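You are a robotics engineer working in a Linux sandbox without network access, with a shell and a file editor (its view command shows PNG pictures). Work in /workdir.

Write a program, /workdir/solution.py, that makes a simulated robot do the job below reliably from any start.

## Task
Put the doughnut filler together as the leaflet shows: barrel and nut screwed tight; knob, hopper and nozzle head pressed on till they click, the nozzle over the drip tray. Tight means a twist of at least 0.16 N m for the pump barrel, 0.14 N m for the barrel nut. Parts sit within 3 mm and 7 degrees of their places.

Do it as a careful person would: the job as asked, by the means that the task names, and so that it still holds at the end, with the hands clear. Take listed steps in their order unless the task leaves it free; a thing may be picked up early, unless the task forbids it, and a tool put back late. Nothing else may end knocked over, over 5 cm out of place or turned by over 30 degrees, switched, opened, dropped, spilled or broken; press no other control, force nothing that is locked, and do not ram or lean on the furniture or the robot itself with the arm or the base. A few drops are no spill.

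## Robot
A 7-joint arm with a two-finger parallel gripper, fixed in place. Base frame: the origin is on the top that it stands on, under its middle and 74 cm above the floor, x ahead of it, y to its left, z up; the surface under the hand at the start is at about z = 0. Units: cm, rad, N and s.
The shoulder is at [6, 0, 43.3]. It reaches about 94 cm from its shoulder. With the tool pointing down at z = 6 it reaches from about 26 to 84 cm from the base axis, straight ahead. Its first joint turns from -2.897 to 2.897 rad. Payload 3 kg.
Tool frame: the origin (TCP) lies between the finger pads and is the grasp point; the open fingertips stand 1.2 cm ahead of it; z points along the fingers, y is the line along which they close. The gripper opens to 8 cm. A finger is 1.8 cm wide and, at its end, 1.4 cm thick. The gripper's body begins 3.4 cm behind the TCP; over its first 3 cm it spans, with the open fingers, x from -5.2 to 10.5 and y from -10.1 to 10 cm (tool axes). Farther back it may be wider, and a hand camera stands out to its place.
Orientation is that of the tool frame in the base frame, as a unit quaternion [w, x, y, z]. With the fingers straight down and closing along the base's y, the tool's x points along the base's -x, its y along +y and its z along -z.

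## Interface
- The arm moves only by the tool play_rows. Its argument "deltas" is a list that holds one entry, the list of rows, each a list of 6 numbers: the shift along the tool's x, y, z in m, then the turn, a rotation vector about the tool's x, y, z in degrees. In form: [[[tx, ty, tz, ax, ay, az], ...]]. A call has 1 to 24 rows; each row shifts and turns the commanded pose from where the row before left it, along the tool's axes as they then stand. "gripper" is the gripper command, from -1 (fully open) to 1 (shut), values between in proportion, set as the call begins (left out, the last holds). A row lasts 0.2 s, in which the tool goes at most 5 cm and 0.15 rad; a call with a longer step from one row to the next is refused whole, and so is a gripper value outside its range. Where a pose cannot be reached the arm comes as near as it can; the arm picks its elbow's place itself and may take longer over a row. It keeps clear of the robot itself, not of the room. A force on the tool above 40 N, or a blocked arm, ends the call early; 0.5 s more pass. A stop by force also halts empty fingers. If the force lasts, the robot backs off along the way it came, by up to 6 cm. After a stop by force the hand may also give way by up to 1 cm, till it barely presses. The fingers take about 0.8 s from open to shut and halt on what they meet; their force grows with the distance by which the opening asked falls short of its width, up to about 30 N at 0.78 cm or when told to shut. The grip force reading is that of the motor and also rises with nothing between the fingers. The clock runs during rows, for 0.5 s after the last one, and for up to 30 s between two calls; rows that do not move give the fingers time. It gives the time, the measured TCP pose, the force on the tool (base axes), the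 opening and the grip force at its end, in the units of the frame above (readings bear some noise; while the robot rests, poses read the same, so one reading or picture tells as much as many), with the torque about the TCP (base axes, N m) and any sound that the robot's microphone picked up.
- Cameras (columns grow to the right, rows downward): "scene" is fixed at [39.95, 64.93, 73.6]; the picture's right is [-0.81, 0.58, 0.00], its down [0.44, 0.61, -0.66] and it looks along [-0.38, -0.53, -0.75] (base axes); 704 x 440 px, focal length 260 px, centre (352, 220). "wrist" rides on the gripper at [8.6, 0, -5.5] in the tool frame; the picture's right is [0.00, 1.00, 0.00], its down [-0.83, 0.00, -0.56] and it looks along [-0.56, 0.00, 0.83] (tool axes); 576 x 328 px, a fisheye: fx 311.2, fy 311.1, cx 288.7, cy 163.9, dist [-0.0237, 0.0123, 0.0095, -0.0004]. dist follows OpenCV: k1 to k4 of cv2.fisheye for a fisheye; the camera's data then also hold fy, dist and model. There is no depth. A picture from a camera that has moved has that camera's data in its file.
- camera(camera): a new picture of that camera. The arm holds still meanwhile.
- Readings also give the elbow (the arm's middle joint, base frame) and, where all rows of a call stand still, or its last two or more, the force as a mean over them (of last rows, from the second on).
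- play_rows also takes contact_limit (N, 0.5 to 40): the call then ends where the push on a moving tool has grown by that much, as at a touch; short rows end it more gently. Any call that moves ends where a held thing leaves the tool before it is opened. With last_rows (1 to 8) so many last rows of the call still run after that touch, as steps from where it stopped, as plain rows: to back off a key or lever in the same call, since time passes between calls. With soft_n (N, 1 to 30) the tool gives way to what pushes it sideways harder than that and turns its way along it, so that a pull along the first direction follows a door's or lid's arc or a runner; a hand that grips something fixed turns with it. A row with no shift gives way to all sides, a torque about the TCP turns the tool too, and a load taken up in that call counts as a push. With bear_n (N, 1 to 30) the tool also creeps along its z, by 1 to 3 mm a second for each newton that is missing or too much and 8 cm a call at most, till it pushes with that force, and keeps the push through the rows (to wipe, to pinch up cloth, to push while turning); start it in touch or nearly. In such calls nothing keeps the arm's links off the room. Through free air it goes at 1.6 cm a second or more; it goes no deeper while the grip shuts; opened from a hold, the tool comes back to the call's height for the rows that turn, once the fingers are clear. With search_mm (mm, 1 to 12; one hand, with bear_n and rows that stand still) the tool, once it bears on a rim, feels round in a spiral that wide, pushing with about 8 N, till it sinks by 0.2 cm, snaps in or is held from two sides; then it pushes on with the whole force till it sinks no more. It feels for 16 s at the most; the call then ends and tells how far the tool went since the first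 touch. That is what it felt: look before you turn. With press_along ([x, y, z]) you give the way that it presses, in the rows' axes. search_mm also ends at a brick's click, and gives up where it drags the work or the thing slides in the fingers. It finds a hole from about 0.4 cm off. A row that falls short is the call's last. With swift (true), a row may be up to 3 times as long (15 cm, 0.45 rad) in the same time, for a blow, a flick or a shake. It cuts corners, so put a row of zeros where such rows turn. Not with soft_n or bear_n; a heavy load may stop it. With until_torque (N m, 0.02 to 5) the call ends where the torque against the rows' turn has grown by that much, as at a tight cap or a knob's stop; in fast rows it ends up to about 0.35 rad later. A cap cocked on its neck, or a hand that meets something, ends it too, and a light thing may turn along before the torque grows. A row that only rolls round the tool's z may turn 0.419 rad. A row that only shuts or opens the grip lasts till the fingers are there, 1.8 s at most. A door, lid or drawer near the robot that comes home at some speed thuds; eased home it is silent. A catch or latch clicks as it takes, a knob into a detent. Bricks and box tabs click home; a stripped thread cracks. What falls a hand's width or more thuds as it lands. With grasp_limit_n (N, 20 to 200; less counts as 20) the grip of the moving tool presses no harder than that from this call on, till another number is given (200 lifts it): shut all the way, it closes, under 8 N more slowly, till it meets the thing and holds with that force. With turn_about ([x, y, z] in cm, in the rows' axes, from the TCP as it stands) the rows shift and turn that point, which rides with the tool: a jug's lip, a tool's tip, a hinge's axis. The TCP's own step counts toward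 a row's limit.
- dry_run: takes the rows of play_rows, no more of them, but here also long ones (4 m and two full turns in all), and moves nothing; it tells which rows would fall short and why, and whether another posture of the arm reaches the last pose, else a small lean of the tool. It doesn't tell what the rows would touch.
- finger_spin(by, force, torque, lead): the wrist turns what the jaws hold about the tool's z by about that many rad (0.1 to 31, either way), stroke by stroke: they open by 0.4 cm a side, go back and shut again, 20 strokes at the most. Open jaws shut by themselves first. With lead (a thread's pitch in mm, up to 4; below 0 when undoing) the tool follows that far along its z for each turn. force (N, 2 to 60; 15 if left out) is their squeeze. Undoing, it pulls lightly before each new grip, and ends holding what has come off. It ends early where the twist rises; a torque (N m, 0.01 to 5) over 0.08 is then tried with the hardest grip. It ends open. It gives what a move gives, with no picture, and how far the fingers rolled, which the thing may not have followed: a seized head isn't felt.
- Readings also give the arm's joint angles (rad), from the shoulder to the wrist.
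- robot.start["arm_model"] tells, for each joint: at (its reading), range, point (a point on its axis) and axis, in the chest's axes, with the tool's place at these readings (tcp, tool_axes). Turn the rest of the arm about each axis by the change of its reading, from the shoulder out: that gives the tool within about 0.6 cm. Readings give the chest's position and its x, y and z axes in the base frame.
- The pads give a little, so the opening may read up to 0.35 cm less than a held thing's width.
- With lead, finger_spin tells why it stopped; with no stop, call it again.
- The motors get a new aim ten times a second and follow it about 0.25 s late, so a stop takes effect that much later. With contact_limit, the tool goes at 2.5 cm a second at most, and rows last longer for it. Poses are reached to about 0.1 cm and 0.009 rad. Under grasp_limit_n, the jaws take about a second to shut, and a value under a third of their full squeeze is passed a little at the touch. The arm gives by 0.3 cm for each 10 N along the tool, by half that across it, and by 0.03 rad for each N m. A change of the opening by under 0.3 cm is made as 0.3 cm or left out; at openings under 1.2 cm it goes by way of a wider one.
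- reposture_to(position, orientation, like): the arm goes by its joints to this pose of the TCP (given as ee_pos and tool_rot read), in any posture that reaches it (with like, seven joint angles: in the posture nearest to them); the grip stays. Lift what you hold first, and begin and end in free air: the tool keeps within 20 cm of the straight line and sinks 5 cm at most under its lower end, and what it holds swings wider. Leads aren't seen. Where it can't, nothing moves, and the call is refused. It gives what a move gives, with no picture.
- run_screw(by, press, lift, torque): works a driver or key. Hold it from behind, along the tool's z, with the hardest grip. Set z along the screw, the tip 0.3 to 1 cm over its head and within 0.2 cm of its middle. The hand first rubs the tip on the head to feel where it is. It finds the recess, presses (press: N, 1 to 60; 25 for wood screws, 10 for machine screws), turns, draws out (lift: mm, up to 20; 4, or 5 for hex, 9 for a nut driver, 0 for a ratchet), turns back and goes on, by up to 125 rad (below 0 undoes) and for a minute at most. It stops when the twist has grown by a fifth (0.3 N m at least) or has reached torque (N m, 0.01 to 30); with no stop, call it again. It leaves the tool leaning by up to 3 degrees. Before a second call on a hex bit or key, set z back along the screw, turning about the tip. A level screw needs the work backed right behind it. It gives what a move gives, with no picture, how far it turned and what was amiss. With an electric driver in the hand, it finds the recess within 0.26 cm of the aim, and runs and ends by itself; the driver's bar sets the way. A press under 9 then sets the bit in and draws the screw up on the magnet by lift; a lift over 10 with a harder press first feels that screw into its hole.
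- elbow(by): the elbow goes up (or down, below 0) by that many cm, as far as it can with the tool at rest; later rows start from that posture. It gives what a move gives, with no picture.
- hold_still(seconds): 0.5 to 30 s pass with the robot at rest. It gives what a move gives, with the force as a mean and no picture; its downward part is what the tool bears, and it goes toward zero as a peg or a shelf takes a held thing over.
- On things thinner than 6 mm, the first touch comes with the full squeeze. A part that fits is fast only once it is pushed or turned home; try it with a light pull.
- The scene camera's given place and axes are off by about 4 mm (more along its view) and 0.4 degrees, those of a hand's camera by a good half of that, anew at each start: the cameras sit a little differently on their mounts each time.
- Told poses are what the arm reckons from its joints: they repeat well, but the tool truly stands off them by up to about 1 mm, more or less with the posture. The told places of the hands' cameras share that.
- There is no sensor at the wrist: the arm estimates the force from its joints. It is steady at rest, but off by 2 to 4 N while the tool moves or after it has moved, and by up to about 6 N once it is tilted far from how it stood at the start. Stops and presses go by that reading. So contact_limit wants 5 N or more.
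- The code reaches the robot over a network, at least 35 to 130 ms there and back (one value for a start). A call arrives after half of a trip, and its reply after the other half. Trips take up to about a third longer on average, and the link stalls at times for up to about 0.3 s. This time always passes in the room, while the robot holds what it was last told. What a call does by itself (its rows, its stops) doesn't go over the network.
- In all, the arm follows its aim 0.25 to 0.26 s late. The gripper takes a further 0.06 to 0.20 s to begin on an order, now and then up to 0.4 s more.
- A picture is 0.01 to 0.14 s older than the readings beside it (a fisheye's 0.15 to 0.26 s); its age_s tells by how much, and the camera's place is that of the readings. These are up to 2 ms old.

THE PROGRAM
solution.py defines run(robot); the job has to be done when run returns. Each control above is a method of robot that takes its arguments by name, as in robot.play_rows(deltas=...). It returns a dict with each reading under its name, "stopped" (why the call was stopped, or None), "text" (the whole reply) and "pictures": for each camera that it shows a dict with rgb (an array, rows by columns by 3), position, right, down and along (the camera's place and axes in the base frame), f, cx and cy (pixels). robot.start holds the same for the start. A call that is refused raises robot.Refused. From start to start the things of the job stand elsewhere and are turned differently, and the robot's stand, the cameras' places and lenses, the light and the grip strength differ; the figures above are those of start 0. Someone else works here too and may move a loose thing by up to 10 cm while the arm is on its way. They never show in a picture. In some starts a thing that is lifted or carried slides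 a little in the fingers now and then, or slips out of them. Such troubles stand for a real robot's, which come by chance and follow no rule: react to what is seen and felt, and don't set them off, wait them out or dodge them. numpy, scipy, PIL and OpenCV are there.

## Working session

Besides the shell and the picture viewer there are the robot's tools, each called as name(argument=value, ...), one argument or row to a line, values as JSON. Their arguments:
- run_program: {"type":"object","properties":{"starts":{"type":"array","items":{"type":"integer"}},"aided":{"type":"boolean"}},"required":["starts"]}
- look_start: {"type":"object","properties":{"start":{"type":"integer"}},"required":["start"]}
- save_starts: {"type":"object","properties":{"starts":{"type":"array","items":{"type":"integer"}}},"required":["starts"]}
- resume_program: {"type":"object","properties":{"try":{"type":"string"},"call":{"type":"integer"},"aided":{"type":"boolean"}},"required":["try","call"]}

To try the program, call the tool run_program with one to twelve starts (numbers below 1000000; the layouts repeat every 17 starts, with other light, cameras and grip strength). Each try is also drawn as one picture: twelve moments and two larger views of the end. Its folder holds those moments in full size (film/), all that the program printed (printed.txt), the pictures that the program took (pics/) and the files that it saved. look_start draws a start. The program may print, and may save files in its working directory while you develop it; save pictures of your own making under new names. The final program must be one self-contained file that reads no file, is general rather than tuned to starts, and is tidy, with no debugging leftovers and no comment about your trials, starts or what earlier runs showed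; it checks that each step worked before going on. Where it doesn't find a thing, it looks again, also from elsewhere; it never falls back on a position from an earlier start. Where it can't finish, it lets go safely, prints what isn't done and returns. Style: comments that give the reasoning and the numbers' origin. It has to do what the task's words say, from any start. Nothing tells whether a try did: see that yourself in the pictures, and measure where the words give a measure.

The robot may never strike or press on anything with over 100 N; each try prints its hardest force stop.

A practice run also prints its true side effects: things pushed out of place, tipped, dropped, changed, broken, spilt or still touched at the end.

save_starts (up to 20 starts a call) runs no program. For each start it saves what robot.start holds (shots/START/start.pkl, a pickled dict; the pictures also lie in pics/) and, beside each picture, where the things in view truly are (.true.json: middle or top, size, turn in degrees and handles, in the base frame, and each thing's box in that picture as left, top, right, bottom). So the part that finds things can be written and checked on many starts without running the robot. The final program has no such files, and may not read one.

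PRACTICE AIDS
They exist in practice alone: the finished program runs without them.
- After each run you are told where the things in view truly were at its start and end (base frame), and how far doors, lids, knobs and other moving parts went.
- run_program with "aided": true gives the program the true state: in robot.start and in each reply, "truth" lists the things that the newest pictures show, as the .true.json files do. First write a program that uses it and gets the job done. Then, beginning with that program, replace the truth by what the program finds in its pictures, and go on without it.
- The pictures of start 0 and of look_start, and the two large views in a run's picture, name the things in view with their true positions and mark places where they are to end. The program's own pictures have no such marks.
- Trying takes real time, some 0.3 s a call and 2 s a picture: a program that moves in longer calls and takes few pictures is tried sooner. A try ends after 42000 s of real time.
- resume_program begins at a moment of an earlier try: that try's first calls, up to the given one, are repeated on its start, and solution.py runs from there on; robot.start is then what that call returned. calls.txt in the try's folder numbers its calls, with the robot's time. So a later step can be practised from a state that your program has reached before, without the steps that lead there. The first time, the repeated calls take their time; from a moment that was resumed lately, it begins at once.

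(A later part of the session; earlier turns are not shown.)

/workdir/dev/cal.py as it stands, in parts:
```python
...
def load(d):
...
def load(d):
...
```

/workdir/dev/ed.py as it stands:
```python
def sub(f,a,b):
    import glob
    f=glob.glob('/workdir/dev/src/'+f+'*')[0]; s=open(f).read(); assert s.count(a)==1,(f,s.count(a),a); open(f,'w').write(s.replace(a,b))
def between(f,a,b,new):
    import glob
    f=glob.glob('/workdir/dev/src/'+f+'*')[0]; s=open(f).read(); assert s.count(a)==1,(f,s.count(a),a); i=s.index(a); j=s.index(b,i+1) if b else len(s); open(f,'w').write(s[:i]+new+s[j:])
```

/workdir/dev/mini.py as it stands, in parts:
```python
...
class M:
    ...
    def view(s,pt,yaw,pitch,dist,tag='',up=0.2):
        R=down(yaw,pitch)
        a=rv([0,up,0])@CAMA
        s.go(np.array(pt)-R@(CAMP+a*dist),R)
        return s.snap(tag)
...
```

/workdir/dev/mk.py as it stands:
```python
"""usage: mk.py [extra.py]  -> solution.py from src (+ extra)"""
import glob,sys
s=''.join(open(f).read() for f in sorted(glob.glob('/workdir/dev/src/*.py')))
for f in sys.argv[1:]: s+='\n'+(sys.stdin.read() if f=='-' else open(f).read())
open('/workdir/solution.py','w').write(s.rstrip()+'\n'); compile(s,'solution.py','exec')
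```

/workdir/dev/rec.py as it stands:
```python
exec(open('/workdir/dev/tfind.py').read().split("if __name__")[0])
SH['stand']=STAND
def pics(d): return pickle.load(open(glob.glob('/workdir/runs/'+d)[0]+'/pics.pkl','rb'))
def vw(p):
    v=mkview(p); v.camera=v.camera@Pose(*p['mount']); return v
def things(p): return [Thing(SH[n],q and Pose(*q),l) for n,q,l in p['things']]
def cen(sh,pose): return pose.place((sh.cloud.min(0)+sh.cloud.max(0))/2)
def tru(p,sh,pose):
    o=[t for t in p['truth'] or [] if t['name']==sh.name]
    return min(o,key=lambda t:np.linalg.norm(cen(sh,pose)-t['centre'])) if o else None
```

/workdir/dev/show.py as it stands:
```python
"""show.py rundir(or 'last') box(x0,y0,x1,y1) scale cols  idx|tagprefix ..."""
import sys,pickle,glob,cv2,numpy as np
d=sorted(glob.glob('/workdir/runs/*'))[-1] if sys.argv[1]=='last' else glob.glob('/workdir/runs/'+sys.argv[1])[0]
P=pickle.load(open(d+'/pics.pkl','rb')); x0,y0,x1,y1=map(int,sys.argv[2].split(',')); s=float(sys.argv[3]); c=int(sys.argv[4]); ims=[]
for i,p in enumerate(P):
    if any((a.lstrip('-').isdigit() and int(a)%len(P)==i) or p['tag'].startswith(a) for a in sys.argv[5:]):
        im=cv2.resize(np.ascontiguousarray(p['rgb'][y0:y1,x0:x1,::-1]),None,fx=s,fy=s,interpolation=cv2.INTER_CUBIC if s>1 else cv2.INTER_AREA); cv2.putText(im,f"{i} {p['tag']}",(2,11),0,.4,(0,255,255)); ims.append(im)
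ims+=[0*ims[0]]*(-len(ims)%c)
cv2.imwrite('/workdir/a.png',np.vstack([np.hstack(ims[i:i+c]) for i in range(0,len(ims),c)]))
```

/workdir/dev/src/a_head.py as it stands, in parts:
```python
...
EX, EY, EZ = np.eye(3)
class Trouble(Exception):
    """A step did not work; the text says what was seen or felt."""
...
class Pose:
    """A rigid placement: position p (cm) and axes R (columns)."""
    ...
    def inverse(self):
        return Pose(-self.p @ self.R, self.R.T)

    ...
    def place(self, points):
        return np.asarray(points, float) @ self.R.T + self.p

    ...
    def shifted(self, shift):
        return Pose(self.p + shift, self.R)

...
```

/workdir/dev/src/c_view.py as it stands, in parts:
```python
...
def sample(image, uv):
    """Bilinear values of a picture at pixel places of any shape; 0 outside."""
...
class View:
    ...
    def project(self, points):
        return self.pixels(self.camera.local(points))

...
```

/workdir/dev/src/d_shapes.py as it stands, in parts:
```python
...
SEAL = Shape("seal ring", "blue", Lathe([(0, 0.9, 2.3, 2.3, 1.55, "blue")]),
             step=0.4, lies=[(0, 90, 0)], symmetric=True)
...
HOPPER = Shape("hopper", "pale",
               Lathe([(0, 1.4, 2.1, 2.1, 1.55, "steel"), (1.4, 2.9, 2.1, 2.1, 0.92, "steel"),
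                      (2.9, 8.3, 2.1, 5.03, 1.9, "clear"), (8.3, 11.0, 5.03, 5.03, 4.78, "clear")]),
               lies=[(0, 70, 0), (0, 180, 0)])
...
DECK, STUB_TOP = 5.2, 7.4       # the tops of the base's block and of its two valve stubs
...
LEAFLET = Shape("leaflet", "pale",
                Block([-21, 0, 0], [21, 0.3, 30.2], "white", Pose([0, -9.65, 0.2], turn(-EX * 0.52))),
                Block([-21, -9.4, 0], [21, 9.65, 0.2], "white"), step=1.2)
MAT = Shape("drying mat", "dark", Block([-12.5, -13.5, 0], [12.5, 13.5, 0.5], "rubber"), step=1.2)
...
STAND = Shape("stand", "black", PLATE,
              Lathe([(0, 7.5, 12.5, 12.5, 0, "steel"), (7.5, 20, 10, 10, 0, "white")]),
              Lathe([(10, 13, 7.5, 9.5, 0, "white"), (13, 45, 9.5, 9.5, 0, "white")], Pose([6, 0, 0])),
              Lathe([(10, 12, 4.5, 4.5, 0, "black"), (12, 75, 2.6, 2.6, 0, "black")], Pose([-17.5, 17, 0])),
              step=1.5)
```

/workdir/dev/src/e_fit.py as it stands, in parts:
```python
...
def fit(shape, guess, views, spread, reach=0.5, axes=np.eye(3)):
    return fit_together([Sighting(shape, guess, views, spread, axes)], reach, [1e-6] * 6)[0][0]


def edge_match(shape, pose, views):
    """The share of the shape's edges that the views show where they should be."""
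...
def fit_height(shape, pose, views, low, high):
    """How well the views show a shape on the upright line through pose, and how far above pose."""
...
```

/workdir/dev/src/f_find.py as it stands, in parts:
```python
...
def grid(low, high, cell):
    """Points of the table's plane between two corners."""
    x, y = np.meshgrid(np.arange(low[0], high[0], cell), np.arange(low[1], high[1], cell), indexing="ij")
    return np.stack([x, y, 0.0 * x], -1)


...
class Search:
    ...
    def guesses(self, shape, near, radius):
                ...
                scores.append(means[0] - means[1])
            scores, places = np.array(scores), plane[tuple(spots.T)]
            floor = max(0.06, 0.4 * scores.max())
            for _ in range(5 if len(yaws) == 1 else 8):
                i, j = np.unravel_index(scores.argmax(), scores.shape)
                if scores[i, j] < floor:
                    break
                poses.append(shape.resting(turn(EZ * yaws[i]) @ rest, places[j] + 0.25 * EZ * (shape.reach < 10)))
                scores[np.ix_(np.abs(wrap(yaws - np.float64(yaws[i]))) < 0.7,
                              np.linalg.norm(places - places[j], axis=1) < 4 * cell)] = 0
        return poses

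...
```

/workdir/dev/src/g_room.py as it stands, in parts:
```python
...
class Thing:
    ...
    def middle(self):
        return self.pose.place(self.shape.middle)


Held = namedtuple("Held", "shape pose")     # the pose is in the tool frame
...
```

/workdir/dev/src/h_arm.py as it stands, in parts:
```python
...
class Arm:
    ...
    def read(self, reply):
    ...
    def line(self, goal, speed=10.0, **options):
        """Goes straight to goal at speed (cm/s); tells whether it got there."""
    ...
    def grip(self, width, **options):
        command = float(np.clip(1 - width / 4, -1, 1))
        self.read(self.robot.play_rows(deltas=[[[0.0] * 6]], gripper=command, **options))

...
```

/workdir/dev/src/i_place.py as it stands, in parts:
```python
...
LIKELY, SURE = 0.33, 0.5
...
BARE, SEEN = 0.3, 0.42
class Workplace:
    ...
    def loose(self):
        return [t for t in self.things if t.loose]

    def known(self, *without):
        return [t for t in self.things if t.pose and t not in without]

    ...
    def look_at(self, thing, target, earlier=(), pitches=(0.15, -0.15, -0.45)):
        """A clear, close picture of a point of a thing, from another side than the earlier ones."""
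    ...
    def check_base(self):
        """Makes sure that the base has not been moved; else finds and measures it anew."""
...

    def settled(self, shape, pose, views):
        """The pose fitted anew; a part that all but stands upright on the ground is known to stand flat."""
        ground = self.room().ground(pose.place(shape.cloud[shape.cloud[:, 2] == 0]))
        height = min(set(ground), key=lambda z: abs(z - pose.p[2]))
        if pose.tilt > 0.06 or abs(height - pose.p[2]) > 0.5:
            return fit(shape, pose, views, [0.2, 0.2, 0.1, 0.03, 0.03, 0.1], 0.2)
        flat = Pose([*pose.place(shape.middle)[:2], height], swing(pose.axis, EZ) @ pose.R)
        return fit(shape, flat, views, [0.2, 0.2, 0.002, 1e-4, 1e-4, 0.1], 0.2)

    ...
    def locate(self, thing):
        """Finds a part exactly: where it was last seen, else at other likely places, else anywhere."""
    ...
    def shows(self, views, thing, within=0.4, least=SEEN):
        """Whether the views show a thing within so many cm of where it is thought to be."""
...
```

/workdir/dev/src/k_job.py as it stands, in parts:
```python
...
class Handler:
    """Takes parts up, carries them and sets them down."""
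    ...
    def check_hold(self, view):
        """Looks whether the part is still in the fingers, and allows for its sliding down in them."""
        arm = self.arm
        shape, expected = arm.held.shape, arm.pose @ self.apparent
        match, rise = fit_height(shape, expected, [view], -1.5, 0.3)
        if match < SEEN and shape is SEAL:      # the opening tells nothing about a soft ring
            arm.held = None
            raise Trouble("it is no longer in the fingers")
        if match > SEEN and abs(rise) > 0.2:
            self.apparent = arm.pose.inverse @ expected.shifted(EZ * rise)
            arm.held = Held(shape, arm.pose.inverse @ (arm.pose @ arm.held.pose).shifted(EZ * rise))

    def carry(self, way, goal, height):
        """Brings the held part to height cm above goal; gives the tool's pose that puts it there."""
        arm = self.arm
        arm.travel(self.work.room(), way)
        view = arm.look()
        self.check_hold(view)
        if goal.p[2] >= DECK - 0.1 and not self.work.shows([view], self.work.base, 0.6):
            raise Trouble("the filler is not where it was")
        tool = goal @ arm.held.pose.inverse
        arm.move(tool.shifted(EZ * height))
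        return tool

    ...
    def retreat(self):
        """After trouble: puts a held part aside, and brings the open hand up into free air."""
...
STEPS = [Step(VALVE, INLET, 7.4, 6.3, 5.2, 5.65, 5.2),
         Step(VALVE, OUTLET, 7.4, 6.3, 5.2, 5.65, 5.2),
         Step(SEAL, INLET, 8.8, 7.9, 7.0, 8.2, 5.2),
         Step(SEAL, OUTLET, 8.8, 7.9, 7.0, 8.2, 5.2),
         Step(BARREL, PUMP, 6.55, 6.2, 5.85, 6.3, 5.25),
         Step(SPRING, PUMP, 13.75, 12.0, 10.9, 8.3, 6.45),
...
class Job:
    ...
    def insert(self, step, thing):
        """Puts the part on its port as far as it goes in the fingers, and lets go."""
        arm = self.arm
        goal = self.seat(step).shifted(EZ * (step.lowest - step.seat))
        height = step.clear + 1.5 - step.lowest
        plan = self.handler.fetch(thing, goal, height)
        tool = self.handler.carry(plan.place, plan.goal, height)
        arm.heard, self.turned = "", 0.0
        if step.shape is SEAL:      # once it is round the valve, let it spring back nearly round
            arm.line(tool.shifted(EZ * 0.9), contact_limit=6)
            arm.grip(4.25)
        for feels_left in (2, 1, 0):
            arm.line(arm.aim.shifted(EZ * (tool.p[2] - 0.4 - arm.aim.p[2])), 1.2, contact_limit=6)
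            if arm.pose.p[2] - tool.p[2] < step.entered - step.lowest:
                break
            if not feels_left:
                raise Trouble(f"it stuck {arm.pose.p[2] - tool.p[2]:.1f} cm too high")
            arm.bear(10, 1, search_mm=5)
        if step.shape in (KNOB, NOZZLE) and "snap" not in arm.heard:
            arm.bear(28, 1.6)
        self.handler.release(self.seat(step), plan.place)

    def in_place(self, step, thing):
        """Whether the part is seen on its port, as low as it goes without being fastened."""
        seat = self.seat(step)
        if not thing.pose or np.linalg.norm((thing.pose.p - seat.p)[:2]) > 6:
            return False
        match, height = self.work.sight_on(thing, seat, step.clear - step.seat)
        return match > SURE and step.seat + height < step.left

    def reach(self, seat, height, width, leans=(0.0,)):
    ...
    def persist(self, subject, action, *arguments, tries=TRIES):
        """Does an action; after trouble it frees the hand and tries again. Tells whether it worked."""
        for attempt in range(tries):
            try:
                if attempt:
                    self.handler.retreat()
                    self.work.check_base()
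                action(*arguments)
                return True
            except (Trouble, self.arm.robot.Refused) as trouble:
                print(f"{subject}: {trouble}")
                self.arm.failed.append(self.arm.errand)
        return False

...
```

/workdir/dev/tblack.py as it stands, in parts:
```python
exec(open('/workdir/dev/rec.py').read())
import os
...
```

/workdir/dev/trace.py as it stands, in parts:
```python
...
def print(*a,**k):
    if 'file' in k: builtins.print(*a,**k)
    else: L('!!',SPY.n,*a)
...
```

run_program(
  starts=[47,42,30,40,38,50],
  aided=true,
)

```text
start 47: the program ran to its end; ended at 1153 s after 608 calls; force stops 0; side effects: none; picture: runs/032_start47/film.png
truly, at the start (base frame, cm): filler base middle [49.0, -3.3, 3.7], turned -144.0 degrees; valve middle [41.4, 8.4, 1.8], turned 160.0 degrees; seal ring middle [76.7, -2.9, 0.5], turned -22.0 degrees; valve middle [32.2, -13.6, 2.3], turned 159.0 degrees; seal ring middle [59.5, 38.4, 1.0], turned -119.0 degrees; hopper lid middle [25.9, -30.9, 2.2], turned -132.0 degrees; spring middle [15.0, -39.8, 2.6], turned 149.0 degrees; piston middle [21.4, 8.4, 4.5], turned -117.0 degrees; dose ring middle [24.7, -19.9, 1.1], turned 67.0 degrees; hopper middle [84.2, 34.7, 3.9], turned -147.0 degrees; nozzle head middle [66.4, 18.9, 2.8], turned -11.0 degrees; pump barrel middle [15.8, -25.9, 2.5], turned -101.0 degrees; barrel nut middle [3.2, -31.2, 0.8], turned -7.0 degrees; pump knob middle [70.2, 3.5, 1.5], turned -139.0 degrees; leaflet middle [44.9, -39.8, 13.3], turned -136.0 degrees; drying mat middle [24.8, -22.5, 0.3], turned -132.0 degrees
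truly, at the end (base frame, cm): filler base middle [49.0, -3.3, 3.7], turned -144.0 degrees; seal ring middle [43.2, -11.9, 5.7], turned 178.0 degrees; seal ring middle [58.3, -1.0, 5.7], turned -23.0 degrees; hopper lid middle [58.2, -1.1, 18.1], turned -53.0 degrees; spring middle [49.6, -7.3, 9.0], turned -25.0 degrees; piston middle [49.6, -7.3, 16.0], turned -173.0 degrees; dose ring middle [49.6, -7.3, 14.9], turned 26.0 degrees; hopper middle [58.2, -1.0, 11.6], turned -60.0 degrees; nozzle head middle [41.5, -9.6, 8.4], turned -146.0 degrees; pump barrel middle [49.6, -7.2, 9.5], turned -97.0 degrees; barrel nut middle [49.6, -7.2, 13.5], turned 59.0 degrees; pump knob middle [49.6, -7.3, 21.0], turned 122.0 degrees; drying mat middle [63.9, 26.8, 0.3], turned -119.0 degrees

start 42: the program ran to its end; ended at 1186 s after 609 calls; force stops 2, the hardest at 45 N; side effects: none; picture: runs/032_start42/film.png
truly, at the start (base frame, cm): filler base middle [33.2, 7.5, 3.7], turned -47.0 degrees; valve middle [41.9, 25.4, 1.8], turned 17.0 degrees; seal ring middle [7.1, 25.4, 1.0], turned -39.0 degrees; valve middle [54.5, -22.9, 2.3], turned -65.0 degrees; seal ring middle [-2.9, 39.5, 0.5], turned 115.0 degrees; hopper lid middle [56.8, -5.7, 2.2], turned 30.0 degrees; spring middle [39.4, 30.3, 2.6], turned -170.0 degrees; piston middle [44.8, 21.7, 4.5], turned -16.0 degrees; dose ring middle [29.2, -16.2, 0.6], turned 125.0 degrees; hopper middle [12.8, 47.6, 6.0], turned -177.0 degrees; nozzle head middle [25.6, 38.6, 3.0], turned -16.0 degrees; pump barrel middle [50.7, 14.2, 2.0], turned 32.0 degrees; barrel nut middle [59.3, -19.4, 1.3], turned 125.0 degrees; pump knob middle [22.7, -4.2, 1.5], turned -162.0 degrees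; leaflet middle [74.5, 12.3, 13.3], turned -45.0 degrees; drying mat middle [58.6, -9.5, 0.3], turned -48.0 degrees
truly, at the end (base frame, cm): filler base middle [33.2, 7.5, 3.7], turned -47.0 degrees; seal ring middle [29.8, 16.4, 5.7], turned -108.0 degrees; seal ring middle [42.5, 2.8, 5.7], turned 172.0 degrees; hopper lid middle [29.7, 16.3, 18.1], turned 103.0 degrees; spring middle [36.9, 8.5, 9.0], turned 143.0 degrees; piston middle [36.9, 8.6, 16.0], turned -18.0 degrees; dose ring middle [36.9, 8.6, 14.9], turned -162.0 degrees; hopper middle [29.7, 16.3, 11.6], turned 78.0 degrees; nozzle head middle [40.4, 0.8, 8.4], turned -47.0 degrees; pump barrel middle [36.9, 8.6, 9.5], turned 26.0 degrees; barrel nut middle [36.9, 8.6, 13.5], turned 152.0 degrees; pump knob middle [36.9, 8.6, 21.0], turned -134.0 degrees; drying mat middle [13.1, 32.7, 0.3], turned -39.0 degrees

start 30: the program ran to its end; ended at 1158 s after 598 calls; force stops 1, the hardest at 40 N; side effects: none; picture: runs/032_start30/film.png
truly, at the start (base frame, cm): filler base middle [49.0, -3.3, 3.7], turned -144.0 degrees; valve middle [41.4, 8.4, 1.8], turned 160.0 degrees; seal ring middle [76.7, -2.9, 0.5], turned -22.0 degrees; valve middle [32.2, -13.6, 2.3], turned 159.0 degrees; seal ring middle [59.5, 38.4, 1.0], turned -119.0 degrees; hopper lid middle [25.9, -30.9, 2.2], turned -132.0 degrees; spring middle [15.0, -39.8, 2.6], turned 149.0 degrees; piston middle [21.4, 8.4, 4.5], turned -117.0 degrees; dose ring middle [24.7, -19.9, 1.1], turned 67.0 degrees; hopper middle [84.2, 34.7, 3.9], turned -147.0 degrees; nozzle head middle [66.4, 18.9, 2.8], turned -11.0 degrees; pump barrel middle [15.8, -25.9, 2.5], turned -101.0 degrees; barrel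 nut middle [3.2, -31.2, 0.8], turned -7.0 degrees; pump knob middle [70.2, 3.5, 1.5], turned -139.0 degrees; leaflet middle [44.9, -39.8, 13.3], turned -136.0 degrees; drying mat middle [24.8, -22.5, 0.3], turned -132.0 degrees
truly, at the end (base frame, cm): filler base middle [49.0, -3.4, 3.7], turned -144.0 degrees; seal ring middle [58.3, -1.0, 5.7], turned -137.0 degrees; seal ring middle [43.2, -12.0, 5.7], turned 127.0 degrees; hopper lid middle [58.1, -1.1, 18.1], turned -141.0 degrees; spring middle [49.6, -7.3, 9.0], turned -100.0 degrees; piston middle [49.6, -7.3, 16.0], turned -171.0 degrees; dose ring middle [49.6, -7.2, 14.9], turned -31.0 degrees; hopper middle [58.2, -1.1, 11.6], turned 54.0 degrees; nozzle head middle [41.5, -9.6, 8.4], turned -144.0 degrees; pump barrel middle [49.6, -7.3, 9.5], turned 96.0 degrees; barrel nut middle [49.6, -7.3, 13.5], turned 58.0 degrees; pump knob middle [49.6, -7.3, 21.0], turned 47.0 degrees; drying mat middle [63.9, 26.8, 0.3], turned -119.0 degrees

start 40: the program ran to its end; ended at 1168 s after 608 calls; force stops 0; side effects: none; picture: runs/032_start40/film.png
truly, at the start (base frame, cm): filler base middle [43.8, -3.5, 3.7], turned 140.0 degrees; valve middle [47.8, 14.5, 1.8], turned -116.0 degrees; seal ring middle [17.0, 11.3, 1.0], turned -45.0 degrees; valve middle [71.5, -9.7, 0.8], turned -51.0 degrees; seal ring middle [6.3, 28.4, 0.5], turned -62.0 degrees; hopper lid middle [79.7, -29.7, 2.2], turned 101.0 degrees; spring middle [56.6, -49.0, 2.6], turned -159.0 degrees; piston middle [38.4, -16.3, 4.5], turned -35.0 degrees; dose ring middle [65.7, -34.6, 1.1], turned 149.0 degrees; hopper middle [35.0, 32.4, 3.8], turned -82.0 degrees; nozzle head middle [32.3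, 16.8, 2.8], turned -55.0 degrees; pump barrel middle [64.4, -9.7, 2.0], turned 123.0 degrees; barrel nut middle [41.9, -25.1, 0.8], turned -81.0 degrees; pump knob middle [33.0, -11.9, 1.5], turned -40.0 degrees; drying mat middle [23.7, 18.0, 0.3], turned -45.0 degrees
truly, at the end (base frame, cm): filler base middle [43.8, -3.5, 3.7], turned 140.0 degrees; seal ring middle [34.1, 0.3, 5.7], turned 95.0 degrees; seal ring middle [48.3, -11.8, 5.7], turned -163.0 degrees; hopper lid middle [48.3, -11.8, 18.1], turned -60.0 degrees; spring middle [40.2, -4.9, 9.0], turned -124.0 degrees; piston middle [40.2, -5.0, 16.0], turned 46.0 degrees; dose ring middle [40.1, -5.0, 14.9], turned -12.0 degrees; hopper middle [48.2, -11.8, 11.6], turned 76.0 degrees; nozzle head middle [35.9, 2.4, 8.4], turned 140.0 degrees; pump barrel middle [40.1, -5.0, 9.5], turned 36.0 degrees; barrel nut middle [40.1, -5.0, 13.5], turned -50.0 degrees; pump knob middle [40.2, -5.0, 21.0], turned 69.0 degrees; drying mat middle [68.7, -28.7, 0.3], turned -45.0 degrees; leaflet middle [84.8, -6.2, 13.3], turned -46.0 degrees

start 38: the program ran to its end; ended at 468 s after 240 calls; force stops 0; side effects: none; picture: runs/032_start38/film.png
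truly, at the start (base frame, cm): filler base middle [34.0, 9.1, 3.7], turned -41.0 degrees; valve middle [13.7, 51.7, 0.8], turned 46.0 degrees; seal ring middle [9.9, 25.5, 1.0], turned -45.0 degrees; valve middle [58.6, -4.6, 2.3], turned -163.0 degrees; seal ring middle [-2.9, 38.6, 0.5], turned 132.0 degrees; hopper lid middle [73.3, -12.4, 2.2], turned -156.0 degrees; spring middle [50.6, 16.9, 2.6], turned 22.0 degrees; piston middle [64.4, -7.4, 5.0], turned -162.0 degrees; dose ring middle [28.8, -17.7, 0.6], turned 10.0 degrees; hopper middle [25.2, 37.3, 6.0], turned -51.0 degrees; nozzle head middle [40.4, 23.5, 2.3], turned 59.0 degrees; pump barrel middle [54.7, 0.2, 2.5], turned 32.0 degrees; barrel nut middle [34.9, -26.3, 0.8], turned -86.0 degrees; pump knob middle [17.0, 43.3, 2.0], turned -170.0 degrees; leaflet middle [74.5, 12.3, 13.3], turned -45.0 degrees
truly, at the end (base frame, cm): filler base middle [34.0, 9.1, 3.7], turned -41.0 degrees; seal ring middle [9.9, 25.5, 1.0], turned -45.0 degrees; valve middle [29.7, 17.5, 7.0], turned 86.0 degrees; seal ring middle [-2.9, 38.6, 0.5], turned 132.0 degrees; hopper lid middle [73.3, -12.4, 2.2], turned -156.0 degrees; spring middle [50.6, 16.9, 2.6], turned 22.0 degrees; piston middle [64.4, -7.4, 5.0], turned -162.0 degrees; dose ring middle [28.8, -17.7, 0.6], turned 10.0 degrees; hopper middle [13.5, 36.0, 4.3], turned -65.0 degrees; nozzle head middle [40.4, 23.5, 2.3], turned 59.0 degrees; pump barrel middle [55.6, -0.9, 2.5], turned -50.0 degrees; barrel nut middle [34.9, -26.3, 0.8], turned -86.0 degrees; pump knob middle [17.0, 43.3, 2.0], turned -170.0 degrees; drying mat middle [16.6, 32.2, 0.3], turned -45.0 degrees

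start 50: the program ran to its end; ended at 1294 s after 658 calls; force stops 1, the hardest at 40 N; side effects: none; picture: runs/032_start50/film.png
truly, at the start (base frame, cm): filler base middle [34.2, 9.5, 3.7], turned -49.0 degrees; valve middle [39.2, 35.6, 1.8], turned 42.0 degrees; seal ring middle [9.9, 25.5, 1.0], turned -45.0 degrees; valve middle [42.8, -4.7, 0.8], turned 39.0 degrees; seal ring middle [-4.7, 24.9, 0.5], turned 149.0 degrees; hopper lid middle [73.2, -18.4, 2.0], turned -25.0 degrees; spring middle [56.4, 6.6, 2.6], turned -173.0 degrees; piston middle [47.2, -33.8, 4.5], turned -100.0 degrees; dose ring middle [40.2, -16.7, 0.6], turned -128.0 degrees; hopper middle [5.4, 46.1, 3.9], turned 93.0 degrees; nozzle head middle [28.0, 46.4, 2.2], turned 125.0 degrees; pump barrel middle [51.6, -9.0, 2.5], turned 48.0 degrees; barrel nut middle [63.3, -8.9, 1.3], turned -66.0 degrees; pump knob middle [25.2, -3.8, 1.5], turned -88.0 degrees; drying mat middle [59.7, -9.6, 0.3], turned -51.0 degrees; leaflet middle [74.5, 12.3, 13.3], turned -45.0 degrees
truly, at the end (base frame, cm): filler base middle [34.3, 9.5, 3.7], turned -49.0 degrees; seal ring middle [31.1, 18.4, 5.7], turned -97.0 degrees; seal ring middle [43.4, 4.5, 5.7], turned 25.0 degrees; hopper lid middle [31.1, 18.4, 18.1], turned -118.0 degrees; spring middle [38.0, 10.4, 9.0], turned -157.0 degrees; piston middle [38.1, 10.4, 16.0], turned -45.0 degrees; dose ring middle [38.1, 10.4, 14.9], turned -87.0 degrees; hopper middle [31.1, 18.4, 11.6], turned -6.0 degrees; nozzle head middle [41.2, 2.6, 8.5], turned -49.0 degrees; pump barrel middle [38.1, 10.4, 9.5], turned 73.0 degrees; barrel nut middle [38.1, 10.4, 13.5], turned -60.0 degrees; pump knob middle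 [38.1, 10.4, 21.0], turned -90.0 degrees; drying mat middle [16.6, 32.2, 0.3], turned -45.0 degrees
```

```bash
cd /workdir && ./sm 032
```

```text
032_start30: feel 87 [43.15,-11.77,8.86] [0.03,0.17,0.0]|!! 597 The filler is put together.|END 13 597 1157.7|
032_start38: feel 92 [29.85,17.44,9.1] [-0.05,-0.14,-0.02]|!! 139 seal ring: the hand did not get down to it|!! 158 seal ring: the hand did not get down to it|!! 177 seal ring: the hand did not get down to it|!! 197 seal ring: the hand did not get down to it|!! 218 seal ring: the hand did not get down to it|!! 238 seal ring: the hand did not get down to it|!! 240 Not fitted: seal ring,seal ring,pump barrel,spring,piston,barrel nut,dose ring,pump knob,hopper,nozzle head,hopper lid|END 2 240 467.8|
032_start40: !! 195 seal ring: it slipped out of the fingers|!! 604 The filler is put together.|END 13 604 1167.7|
032_start42: feel 98 [42.33,2.77,8.91] [-0.15,-0.05,-0.01]|!! 139 seal ring: it did not go down its stub|!! 155 seal ring: it did not go down its stub|!! 171 seal ring: it did not go down its stub|!! 187 seal ring: it did not go down its stub|!! 203 seal ring: it did not go down its stub|!! 605 The filler is put together.|END 13 605 1186.3|
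032_start47: feel 61 [58.28,-1.15,9.0] [-0.12,-0.03,-0.03]|!! 569 hopper lid: it slipped out of the fingers|!! 607 The filler is put together.|END 13 607 1153.3|
032_start50: !! 145 seal ring: it slipped out of the fingers|!! 185 seal ring: it did not go down its stub|feel 618 [43.39,4.47,10.05] [-0.02,0.07,-0.4]|!! 656 The filler is put together.|END 13 656 1293.5|
```

```bash
cd /workdir && ./lf 032_start38 '1,$p' | grep -E "pick|!!|hopper" | head -12; ./al 032_start38 136 139;  ./lf 032_start42 '/== .* seal/,/== .* barrel/p' | grep -E "rel|sight|press|hand" | head -18; ./al 032_start42 134 138; ./al 032_start42 150 154;  ./lf 032_start50 '/== .* seal/,/== .* barrel/p' | grep -E "rel|sight|press|hand" | head -6
```

```text
 pick 86 lean20 cost 0.9 0.3 0.2 w1.09 to [29.79 17.48 5.2]
 pick 115 lean58 cost 4.1 0.3 0.2 w1.05 to [43.75 5.2 5.2]
!! 139 seal: the hand did not get down to it
!! 158 seal: the hand did not get down to it
!! 177 seal: the hand did not get down to it
!! 197 seal: the hand did not get down to it
!! 218 seal: the hand did not get down to it
!! 238 seal: the hand did not get down to it
!! 240 Not fitted: seal, seal ring, barrel, spring, piston, barrel nut, dose ring, pump knob, hopper, nozzle head, hopper lid
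136 repost  t258.2 p[6.73,56.92,36.56] F[1.2,1.9,-0.6] Mz0.16 w6.39/0  
137 repost  t260.8 p[9.87,29.21,14.17] F[0.2,0.3,-0.4] Mz-0.04 w6.39/0  
138 camera 50 
139 {'cl': 10} t265.7 p[9.9,25.87,5.62] F[1.0,0.9,-1.4] Mz-0.07 w6.39/0 stopped in row 5: touch 
 hand 47 err[0.08 0.04 -0.56] tilt0/0
 rel 126 [29.78 16.33 6.94] [0.8, 0.1, 2.4] 
 sight 49 seal 0.72 1.34 err[-0.14 -0.06 -1.55] tilt0/28
 press 139 0.77 
 sight 53 seal 0.62 1.26 err[-0.14 -0.06 -1.45] tilt0/28
 press 155 2.02 
 sight 57 seal 0.62 1.22 err[-0.04 -0.06 -1.45] tilt0/28
 press 171 1.59 
 sight 61 seal 0.61 1.27 err[-0.04 -0.06 -1.45] tilt0/27
 press 187 2.15 
 sight 65 seal 0.62 1.27 err[-0.04 -0.06 -1.45] tilt0/26
 press 203 2.09 
 sight 69 seal 0.86 1.81 err[-0.04 -0.06 -1.65] tilt0/14
 press 220 -0.05 
 hand 76 err[0.02 0.07 0.05] tilt0/0
 rel 246 [42.48 2.85 6.83] [1.6, 1.7, 0.6] 
 sight 78 seal 0.98 1.64 err[-0.01 -0.02 -1.65] tilt0/1
 press 259 -0.04 
134 repost  t228.4 p[29.76,16.34,13.68] F[1.4,2.1,0.3] Mz0.19 w3.39/0  
135 {'cl': 10} t230.0 p[29.77,16.35,11.07] F[0.7,1.2,1.4] Mz0.16 w3.39/0  
136 {'cl': 31} t235.4 p[29.57,16.11,8.06] F[-7.6,-5.7,27.4] Mz0.28 w3.51/3  
137 {'cl': 31} t236.8 p[29.57,16.1,8.07] F[-1.1,-0.7,4.8] Mz0.08 w3.48/3 stopped in row 4: the force on the tool passed its limit at 45 N 
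138  t238.2 p[29.56,16.08,9.48] F[-0.4,-0.1,0.0] Mz-0.08 w3.39/0  
150 {'gripper': 0.15000000000000002} t256.0 p[27.09,16.84,15.02] F[-0.2,0.5,1.1] Mz0.16 w3.39/0  
151 repost  t258.7 p[29.82,16.35,13.73] F[1.3,0.4,2.2] Mz0.21 w3.39/0  
152 {'cl': 10} t260.4 p[29.82,16.39,11.15] F[0.9,0.1,0.7] Mz0.22 w3.39/0  
153 {'cl': 31} t264.6 p[29.74,16.32,9.32] F[-0.9,1.3,6.7] Mz0.22 w3.42/0 stopped in row 18: touch 
154  t266.0 p[29.78,16.36,10.77] F[-0.2,0.3,0.1] Mz0.08 w3.39/0  
 hand 62 err[0. 0.07 -0.01] tilt0/0
 rel 173 [31.22 18.36 7.16] [1.1, -0.6, -1.5] 
 sight 64 seal 0.79 1.55 err[-0.06 0.06 -1.55] tilt0/22
 press 185 1.98 
 sight 68 seal 0.98 1.38 err[0.04 -0.04 -1.35] tilt0/1
 press 202 0.02 
```

```bash
cd /workdir && grep -h "  hand" runs/0[23]*/log.txt | sed 's/\[/ /; s/\]/ /' | awk '{z=$6<0?-$6:$6; n++; if(z>0.3) print} END{print n}' | sed 's/  */ /g' | tr '\n' '|'; cat > /tmp/t.py <<'E'
exec(open('/workdir/dev/rec.py').read())
P=pics('032_start38'); print()
for i in (5,19,27,40,50): print(i,[t.middle for t in things(P[i]) if t.shape is HOPPER and t.pose],[(t['centre'],t['tilt']) for t in P[i]['truth'] if t['name']=='hopper'])
for r,ii in (('032_start42',(49,53,65,69,78)),('032_start50',(64,68))):
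    P=pics(r)
    for i in ii:
        th=things(P[i]); V=[vw(P[i-1]),vw(P[i])]
        for v in V: v.screens=[t for t in th if not t.loose and t.shape not in (MAT,STAND,LEAFLET)]
        seat=[t for t in th if t.shape is SEAL and t.loose and t.pose.p[2]>5][0].pose; m,h=fit_height(SEAL,seat,V,-.2,3.6)
        f=fit(SEAL,seat.shifted(EZ*h),V,[.1,.1,.2,.3,.3,.02],.6); print(i,'%.2f %.2f tilt %d %.2f'%(m,h,np.degrees(f.tilt),edge_match(SEAL,f,V)),f.place(SEAL.middle)-seat.p,tru(P[i],SEAL,f)['tilt'])
P=pics('032_start42'); p=P[47]; pose=Pose(p['p'],p['R'])@Pose(*p['held'][1:]); v=vw(p)
print([round(edge_match(SEAL,pose.shifted(EZ*z),[v]),2) for z in np.arange(-1,.4,.1)].__repr__().replace('np.float64',''))
E
python3 /tmp/t.py; rm -f a.png; python3 dev/show.py 032_start42 188,100,388,300 1.2 4 46 47 48 49
```

```text
 hand 53 err 10.99 -15.06 4.76 tilt0/0| hand 94 err 0.01 0.03 0.56 tilt0/0| hand 95 err -0.03 0.01 0.59 tilt0/0| hand 35 err 0.13 -0.01 0.48 tilt0/0| hand 51 err 56.93 -56.58 2.47 tilt0/0| hand 69 err 0.04 0.02 0.35 tilt0/0| hand 78 err 0.08 -0.01 -0.53 tilt0/0| hand 113 err 0.01 0.23 0.7 tilt0/2| hand 27 err -0.09 -0.14 0.45 tilt0/0| hand 68 err -0.02 0.23 0.87 tilt0/2| hand 59 err 0.02 -0.05 -1.6 tilt0/0| hand 100 err 0.98 -3.67 -1.06 tilt0/68| hand 81 err -0.09 0.01 -0.48 tilt0/0| hand 90 err 0.01 -0.08 -0.6 tilt0/0| hand 122 err -0.06 -0.04 -0.35 tilt0/0| hand 89 err 0.07 0.06 -0.36 tilt0/0| hand 83 err 0.07 0.07 -0.33 tilt0/0| hand 102 err -0.06 -0.02 0.5 tilt0/0| hand 118 err -0.04 0.03 -1.38 tilt0/1| hand 103 err 0.03 -0. 0.34 tilt0/179| hand 65 err 0.05 0.02 0.43 tilt1/1| hand 62 err 0.08 -0.01 -0.38 tilt0/0| hand 80 err -0.04 0.07 0.4 tilt0/1| hand 85 err 0.01 0.03 -0.42 tilt0/0| hand 47 err 0.08 0.04 -0.56 tilt0/0| hand 75 err 0.13 -0.02 -0.53 tilt0/0|508|
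5 [] [([25.2, 37.3, 6.0], 0)]
19 [] [([25.2, 37.3, 6.0], 0)]
27 [array([25.227, 37.299,  6.268])] [([13.6, 36.6, 4.4], 70)]
40 [array([25.227, 37.299,  6.268])] [([13.6, 36.6, 4.4], 70)]
50 [array([25.227, 37.299,  6.268])] [([13.6, 36.6, 4.4], 70)]
49 0.72 1.34 tilt 0 0.84 [0.236 0.156 2.088] 28
53 0.62 1.26 tilt 21 0.71 [-0.075  0.063  1.787] 28
65 0.62 1.27 tilt 17 0.72 [-0.105  0.088  1.884] 26
69 0.86 1.81 tilt 5 0.88 [-0.064  0.106  2.248] 14
78 0.98 1.64 tilt 1 0.99 [0.007 0.051 2.071] 1
64 0.79 1.55 tilt 11 0.86 [ 0.007 -0.072  2.208] 22
68 0.98 1.38 tilt 1 0.99 [-0.019  0.038  1.828] 1
[(0.31), (0.32), (0.34), (0.36), (0.38), (0.39), (0.4), (0.43), (0.42), (0.4), (0.38), (0.37), (0.35), (0.33)]
```

View /workdir/a.png

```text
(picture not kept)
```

```bash
cd /workdir && cat > dev/thold.py <<'E'
exec(open('/workdir/dev/rec.py').read())
import os
out=[]
for d in sorted(glob.glob('/workdir/runs/0[2-9]*_start*'))[int(sys.argv[1])::2]:
    r=d.split('/')[-1]
    if r<'022' or not os.path.exists(d+'/pics.pkl'): continue
    P=pics(r)
    for i,p in enumerate(P):
        a=P[i-1]
        if p['tag']=='carry' and a['tag']=='pick' and a['held'] and p['truth']:
            sh=SH[a['held'][0]]; H=Pose(*a['held'][1:]); T0=Pose(a['p'],a['R']); T1=Pose(p['p'],p['R']); v0,v1=vw(a),vw(p)
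            t0,t1=tru(a,sh,T0@H),tru(p,sh,T1@H)
            if not t0: continue
            true=(np.array(t1['centre'])-cen(sh,T1@H)) if t1 else np.full(3,99.)
            out.append((r,i,sh.name,a,p,true))
pickle.dump(out,open(f'/tmp/holds{sys.argv[1]}.pkl','wb'))
E
python3 dev/thold.py 0 & python3 dev/thold.py 1; wait; cat > /tmp/t.py <<'E'
exec(open('/workdir/dev/rec.py').read())
n=0; S=[]
for r,i,name,a,p,true in pickle.load(open(f'/tmp/holds{sys.argv[1]}.pkl','rb')):
    sh=SH[name]; H=Pose(*a['held'][1:]); T0=Pose(a['p'],a['R']); T1=Pose(p['p'],p['R']); v0,v1=vw(a),vw(p); n+=1
    if sh is SEAL:
        pts=H.place(grid([-3,-3],[3,3],.15).reshape(-1,3)+sh.middle); then=sample(v0.colours['blue']*v0.open,v0.project(T0.place(pts)))
        m,rise=max((np.minimum(then,now:=sample(v1.colours['blue']*v1.open,v1.project(T1.place(pts)+EZ*z))).sum()/then.sum(),z) for z in np.arange(-1.5,.31,.1)); m0=0
        if abs(true[2])<.25 and abs(rise)<.25: S.append(m); continue
    else:
        app=T0.inverse@fit(sh,T0@H,[v0],[0.3,0.05,0.3,0.005,0.05,0.005],.5,T0.R); m,rise=fit_height(sh,T1@app,[v1],-1.5,.3); m0=fit_height(sh,T1@app,[v1],0,0)[0]
    if abs(true[2])>.3 or abs(rise)>.25: print(name.split()[-1],'%.1f %.1f %d/%d'%(true[2],rise,100*m,100*m0),end=' | ')
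print(n,np.sort(S)[:4])
E
python3 /tmp/t.py 0 > /tmp/f1 2>&1 & python3 /tmp/t.py 1 >/tmp/f2 2>&1; wait; cat /tmp/f1 /tmp/f2 | tr '|' '\n' | sed 's/^ //' | sort | tr '\n' '|'
```

```text
                                                               ~~~~~~~~~~~~~~~~~^~~~~~~~~~~~~~~~~~~~~~~~~~~~|   if abs(true[2])>.3 or abs(rise)>.25: print(name.split()[-1],'%.1f %.1f %d/%d'%(true[2],rise,100*m,100*m0),end=' | File "/tmp/t.py", line 11, in <module>| m,rise=max((np.minimum(then,now:=sample(v1.colours['blue']*v1.open,v1.project(T1.place(pts)+EZ*z))).sum()/then.sum(),z) for z in np.arange(-1.5,.31,.1)); m0=0|')|/tmp/t.py:7: RuntimeWarning: invalid value encountered in scalar divide|214 [0.629 0.8   0.85  0.858]|Traceback (most recent call last):|ValueError: cannot convert float NaN to integer|barrel -0.0 -0.4 89/89 |barrel -0.0 -0.4 90/90 |barrel -0.0 0.7 77/68 |barrel -0.2 0.7 85/76 |barrel 1.1 0.5 26/25 |knob -0.3 -0.4 60/60 |nut -0.1 -0.3 98/97 |nut -0.4 -0.4 95/95 |piston -0.0 -0.4 88/86 |ring -12.0 0.3 0/0 |ring -12.4 0.3 0/0 |ring 0.1 0.5 80/78 |spring -0.5 -0.6 76/74 |valve -0.1 0.3 88/85 |valve -0.2 -0.3 68/67 |valve -0.3 -0.3 76/76 |valve 0.0 0.3 81/73 |valve 0.2 -0.4 31/30 |
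```

```bash
cd /workdir && grep -h "sight.*seal" runs/0[23]*/log.txt | sed 's/err.*tilt0.//' | awk '{print $5"/"$7}' | sort | uniq -c | awk '{printf "%s x%s, ",$2,$1}'; cat > /tmp/t.py <<'E'
exec(open('/workdir/dev/rec.py').read())
S=[]
for r,i,name,a,p,true in pickle.load(open('/tmp/holds0.pkl','rb'))+pickle.load(open('/tmp/holds1.pkl','rb')):
    if name=='seal ring':
        v=vw(p); uv=v.project((Pose(p['p'],p['R'])@Pose(*a['held'][1:])).place(SEAL.cloud)); S.append((sample(v.colours['blue']*v.open,uv).sum()/sample(v.open,uv).sum(),np.linalg.norm(true)))
S=np.array(sorted(S)); print(len(S),S[:8].round(2).tolist(),S[-1])
E
python3 /tmp/t.py; ./al 032_start50 169 173
```

```text
0.27/0 x3, 0.29/0 x2, 0.61/27 x1, 0.62/26 x1, 0.62/28 x2, 0.63/20 x1, 0.72/28 x1, 0.79/16 x1, 0.79/22 x1, 0.82/10 x1, 0.86/14 x1, 0.87/8 x1, 0.91/7 x1, 0.92/4 x1, 0.93/3 x1, 0.96/0 x4, 0.96/5 x1, 0.97/0 x2, 0.97/1 x1, 0.97/2 x1, 0.97/3 x1, 0.97/4 x1, 0.97/5 x1, 0.98/0 x10, 0.98/1 x5, 0.98/2 x3, 0.98/4 x1, 0.99/0 x12, 0.99/1 x5, 0.99/2 x3, 1.00/0 x4, 1.00/2 x1, 66 [[0.0, 16.32], [0.0, 20.01], [0.0, 41.59], [0.47, 0.09], [0.5, 0.09], [0.5, 0.14], [0.5, 0.12], [0.5, 0.09]] [0.747 0.072]
169 camera 62 
170  t296.6 p[31.37,18.3,11.89] F[1.5,2.3,-1.3] Mz0.14 w3.78/2  
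171 {'cl': 6} t298.2 p[31.4,18.32,9.54] F[-0.2,-0.3,0.2] Mz0.23 w4.22/16  
172 {'gripper': -0.0625} t299.5 p[31.37,18.3,9.49] F[-0.2,-0.5,0.3] Mz0.25 w4.48/8  
173 {'cl': 6} t301.3 p[31.39,18.38,8.79] F[1.1,-0.6,-1.5] Mz0.08 w4.48/8 stopped in row 6: touch 
```

```bash
cd /workdir && cat runs/02[2-9]*/log.txt runs/03*/log.txt | grep -B1 "sight.*seal" | sed 's/\[/ /g; s/\]/ /g; s/err.*tilt0.//' | awk '/rel/{z=$5; f=$8} /sight/{if(z!="") print z"/"$7; z=""}' | sort | tr '\n' ' '
```

```text
6.69/0 6.7/0 6.72/20 6.77/0 6.82/0 6.82/4 6.83/0 6.83/1 6.83/8 6.84/0 6.85/0 6.86/0 6.86/1 6.87/0 6.87/0 6.89/2 6.9/0 6.92/2 6.93/0 6.93/1 6.93/2 6.94/0 6.94/0 6.94/28 6.95/1 6.96/16 6.97/0 6.98/1 6.99/0 7./1 7.01/0 7.02/0 7.04/0 7.06/1 7.07/0 7.08/2 7.13/2 7.14/0 7.14/0 7.15/0 7.16/10 7.16/22 7.16/4 7.17/0 7.17/0 7.18/4 7.19/7 7.2/5 7.21/0 7.27/0 7.27/3 7.28/5 7.31/1 7.34/1 7.59/0 7.72/1 
```

```bash
cd /workdir && python3 - <<'E'
exec(open('dev/ed.py').read())
between('k_','''        shape, expected = arm.held.shape, arm.pose @ self.apparent''','    def carry(','''        shape, pose = arm.held.shape, arm.pose @ arm.held.pose
        if shape is SEAL:       # squeezed oval, it is told by its colour; the opening says nothing
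            uv = view.project(pose.place(shape.cloud))
            if sample(view.colours["blue"] * view.open, uv).sum() < 0.25 * sample(view.open, uv).sum():
                arm.held = None
                raise Trouble("it is no longer in the fingers")
            return
        match, rise = fit_height(shape, arm.pose @ self.apparent, [view], -1.5, 0.0)
        if match > SEEN and rise < -0.2:
            arm.held = Held(shape, arm.pose.inverse @ pose.shifted(EZ * rise))

''')
sub('k_','''            arm.grip(4.25)
''','''            arm.grip(4.25)
            arm.line(tool, 1.2, contact_limit=6)    # a first touch on the stub's rim is a mere jolt
''')
sub('k_','''        return match > SURE and step.seat + height < step.left
''','''        # A level seal ring shows nearly all its edges; one cocked by 20 degrees, which would jam, 0.75.
        return match > (0.75 if step.shape is SEAL else SURE) and step.seat + height < step.left
''')
sub('i_','''    def settled(self''','''    def check_round(self, point, without):
        """Finds anew those parts that have left their places and may now be in the way at a point."""
        for thing in self.known(without):
            # The hand is 10 cm wide to each side, and a part may have been moved by as much.
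            near = np.linalg.norm((thing.middle - point)[:2]) < 20 + thing.shape.reach
            if thing.loose and near and thing.pose.p[2] < DECK - 0.1 and not thing.astray:
                if not self.shows([self.look_at(thing, thing.middle)], thing, 1.0):
                    self.locate(thing)

    def settled(self''')
sub('k_','''                    self.handler.retreat()
                    self.work.check_base()
''','''                    place = self.arm.pose.p
                    self.handler.retreat()
                    self.work.check_base()
                    if attempt > 1:
                        self.work.check_round(place)
''')
sub('i_','def check_round(self, point, without):','def check_round(self, point):')
sub('i_','''        for thing in self.known(without):
            # The hand is 10 cm wide to each side, and a part may have been moved by as much.
            near = np.linalg.norm((thing.middle - point)[:2]) < 20 + thing.shape.reach
            if thing.loose and near and thing.pose.p[2] < DECK - 0.1 and not thing.astray:
                if not self.shows([self.look_at(thing, thing.middle)], thing, 1.0):
                    self.locate(thing)
''','''        for thing in self.loose():
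            if not thing.pose or thing.astray or thing.middle[2] > thing.shape.reach + 1:
                continue    # not at rest on the table, so it is sought in its own turn
            # The hand is 10 cm wide to each side, and a part may have been moved by as much.
            near = np.linalg.norm((thing.middle - point)[:2]) < 20 + thing.shape.reach
            if near and not self.shows([self.look_at(thing, thing.middle)], thing, 1.0):
                self.locate(thing)
''')
E
cat > dev/force.py <<'E'
_ch=Handler.check_hold; _n=[0]
def ch(s,v):
    _ch(s,v)
    if s.arm.held.shape is SEAL and _n[0] in (0,2,3):
        s.arm.held=Held(SEAL,s.arm.pose.inverse@(s.arm.pose@s.arm.held.pose).shifted([.15,.1,-.7]))
    _n[0]+=s.arm.held.shape is SEAL
Handler.check_hold=ch
del STEPS[4:]
E
python3 dev/mk.py dev/dbg.py dev/trace.py dev/force.py
```

```text
(no output)
```

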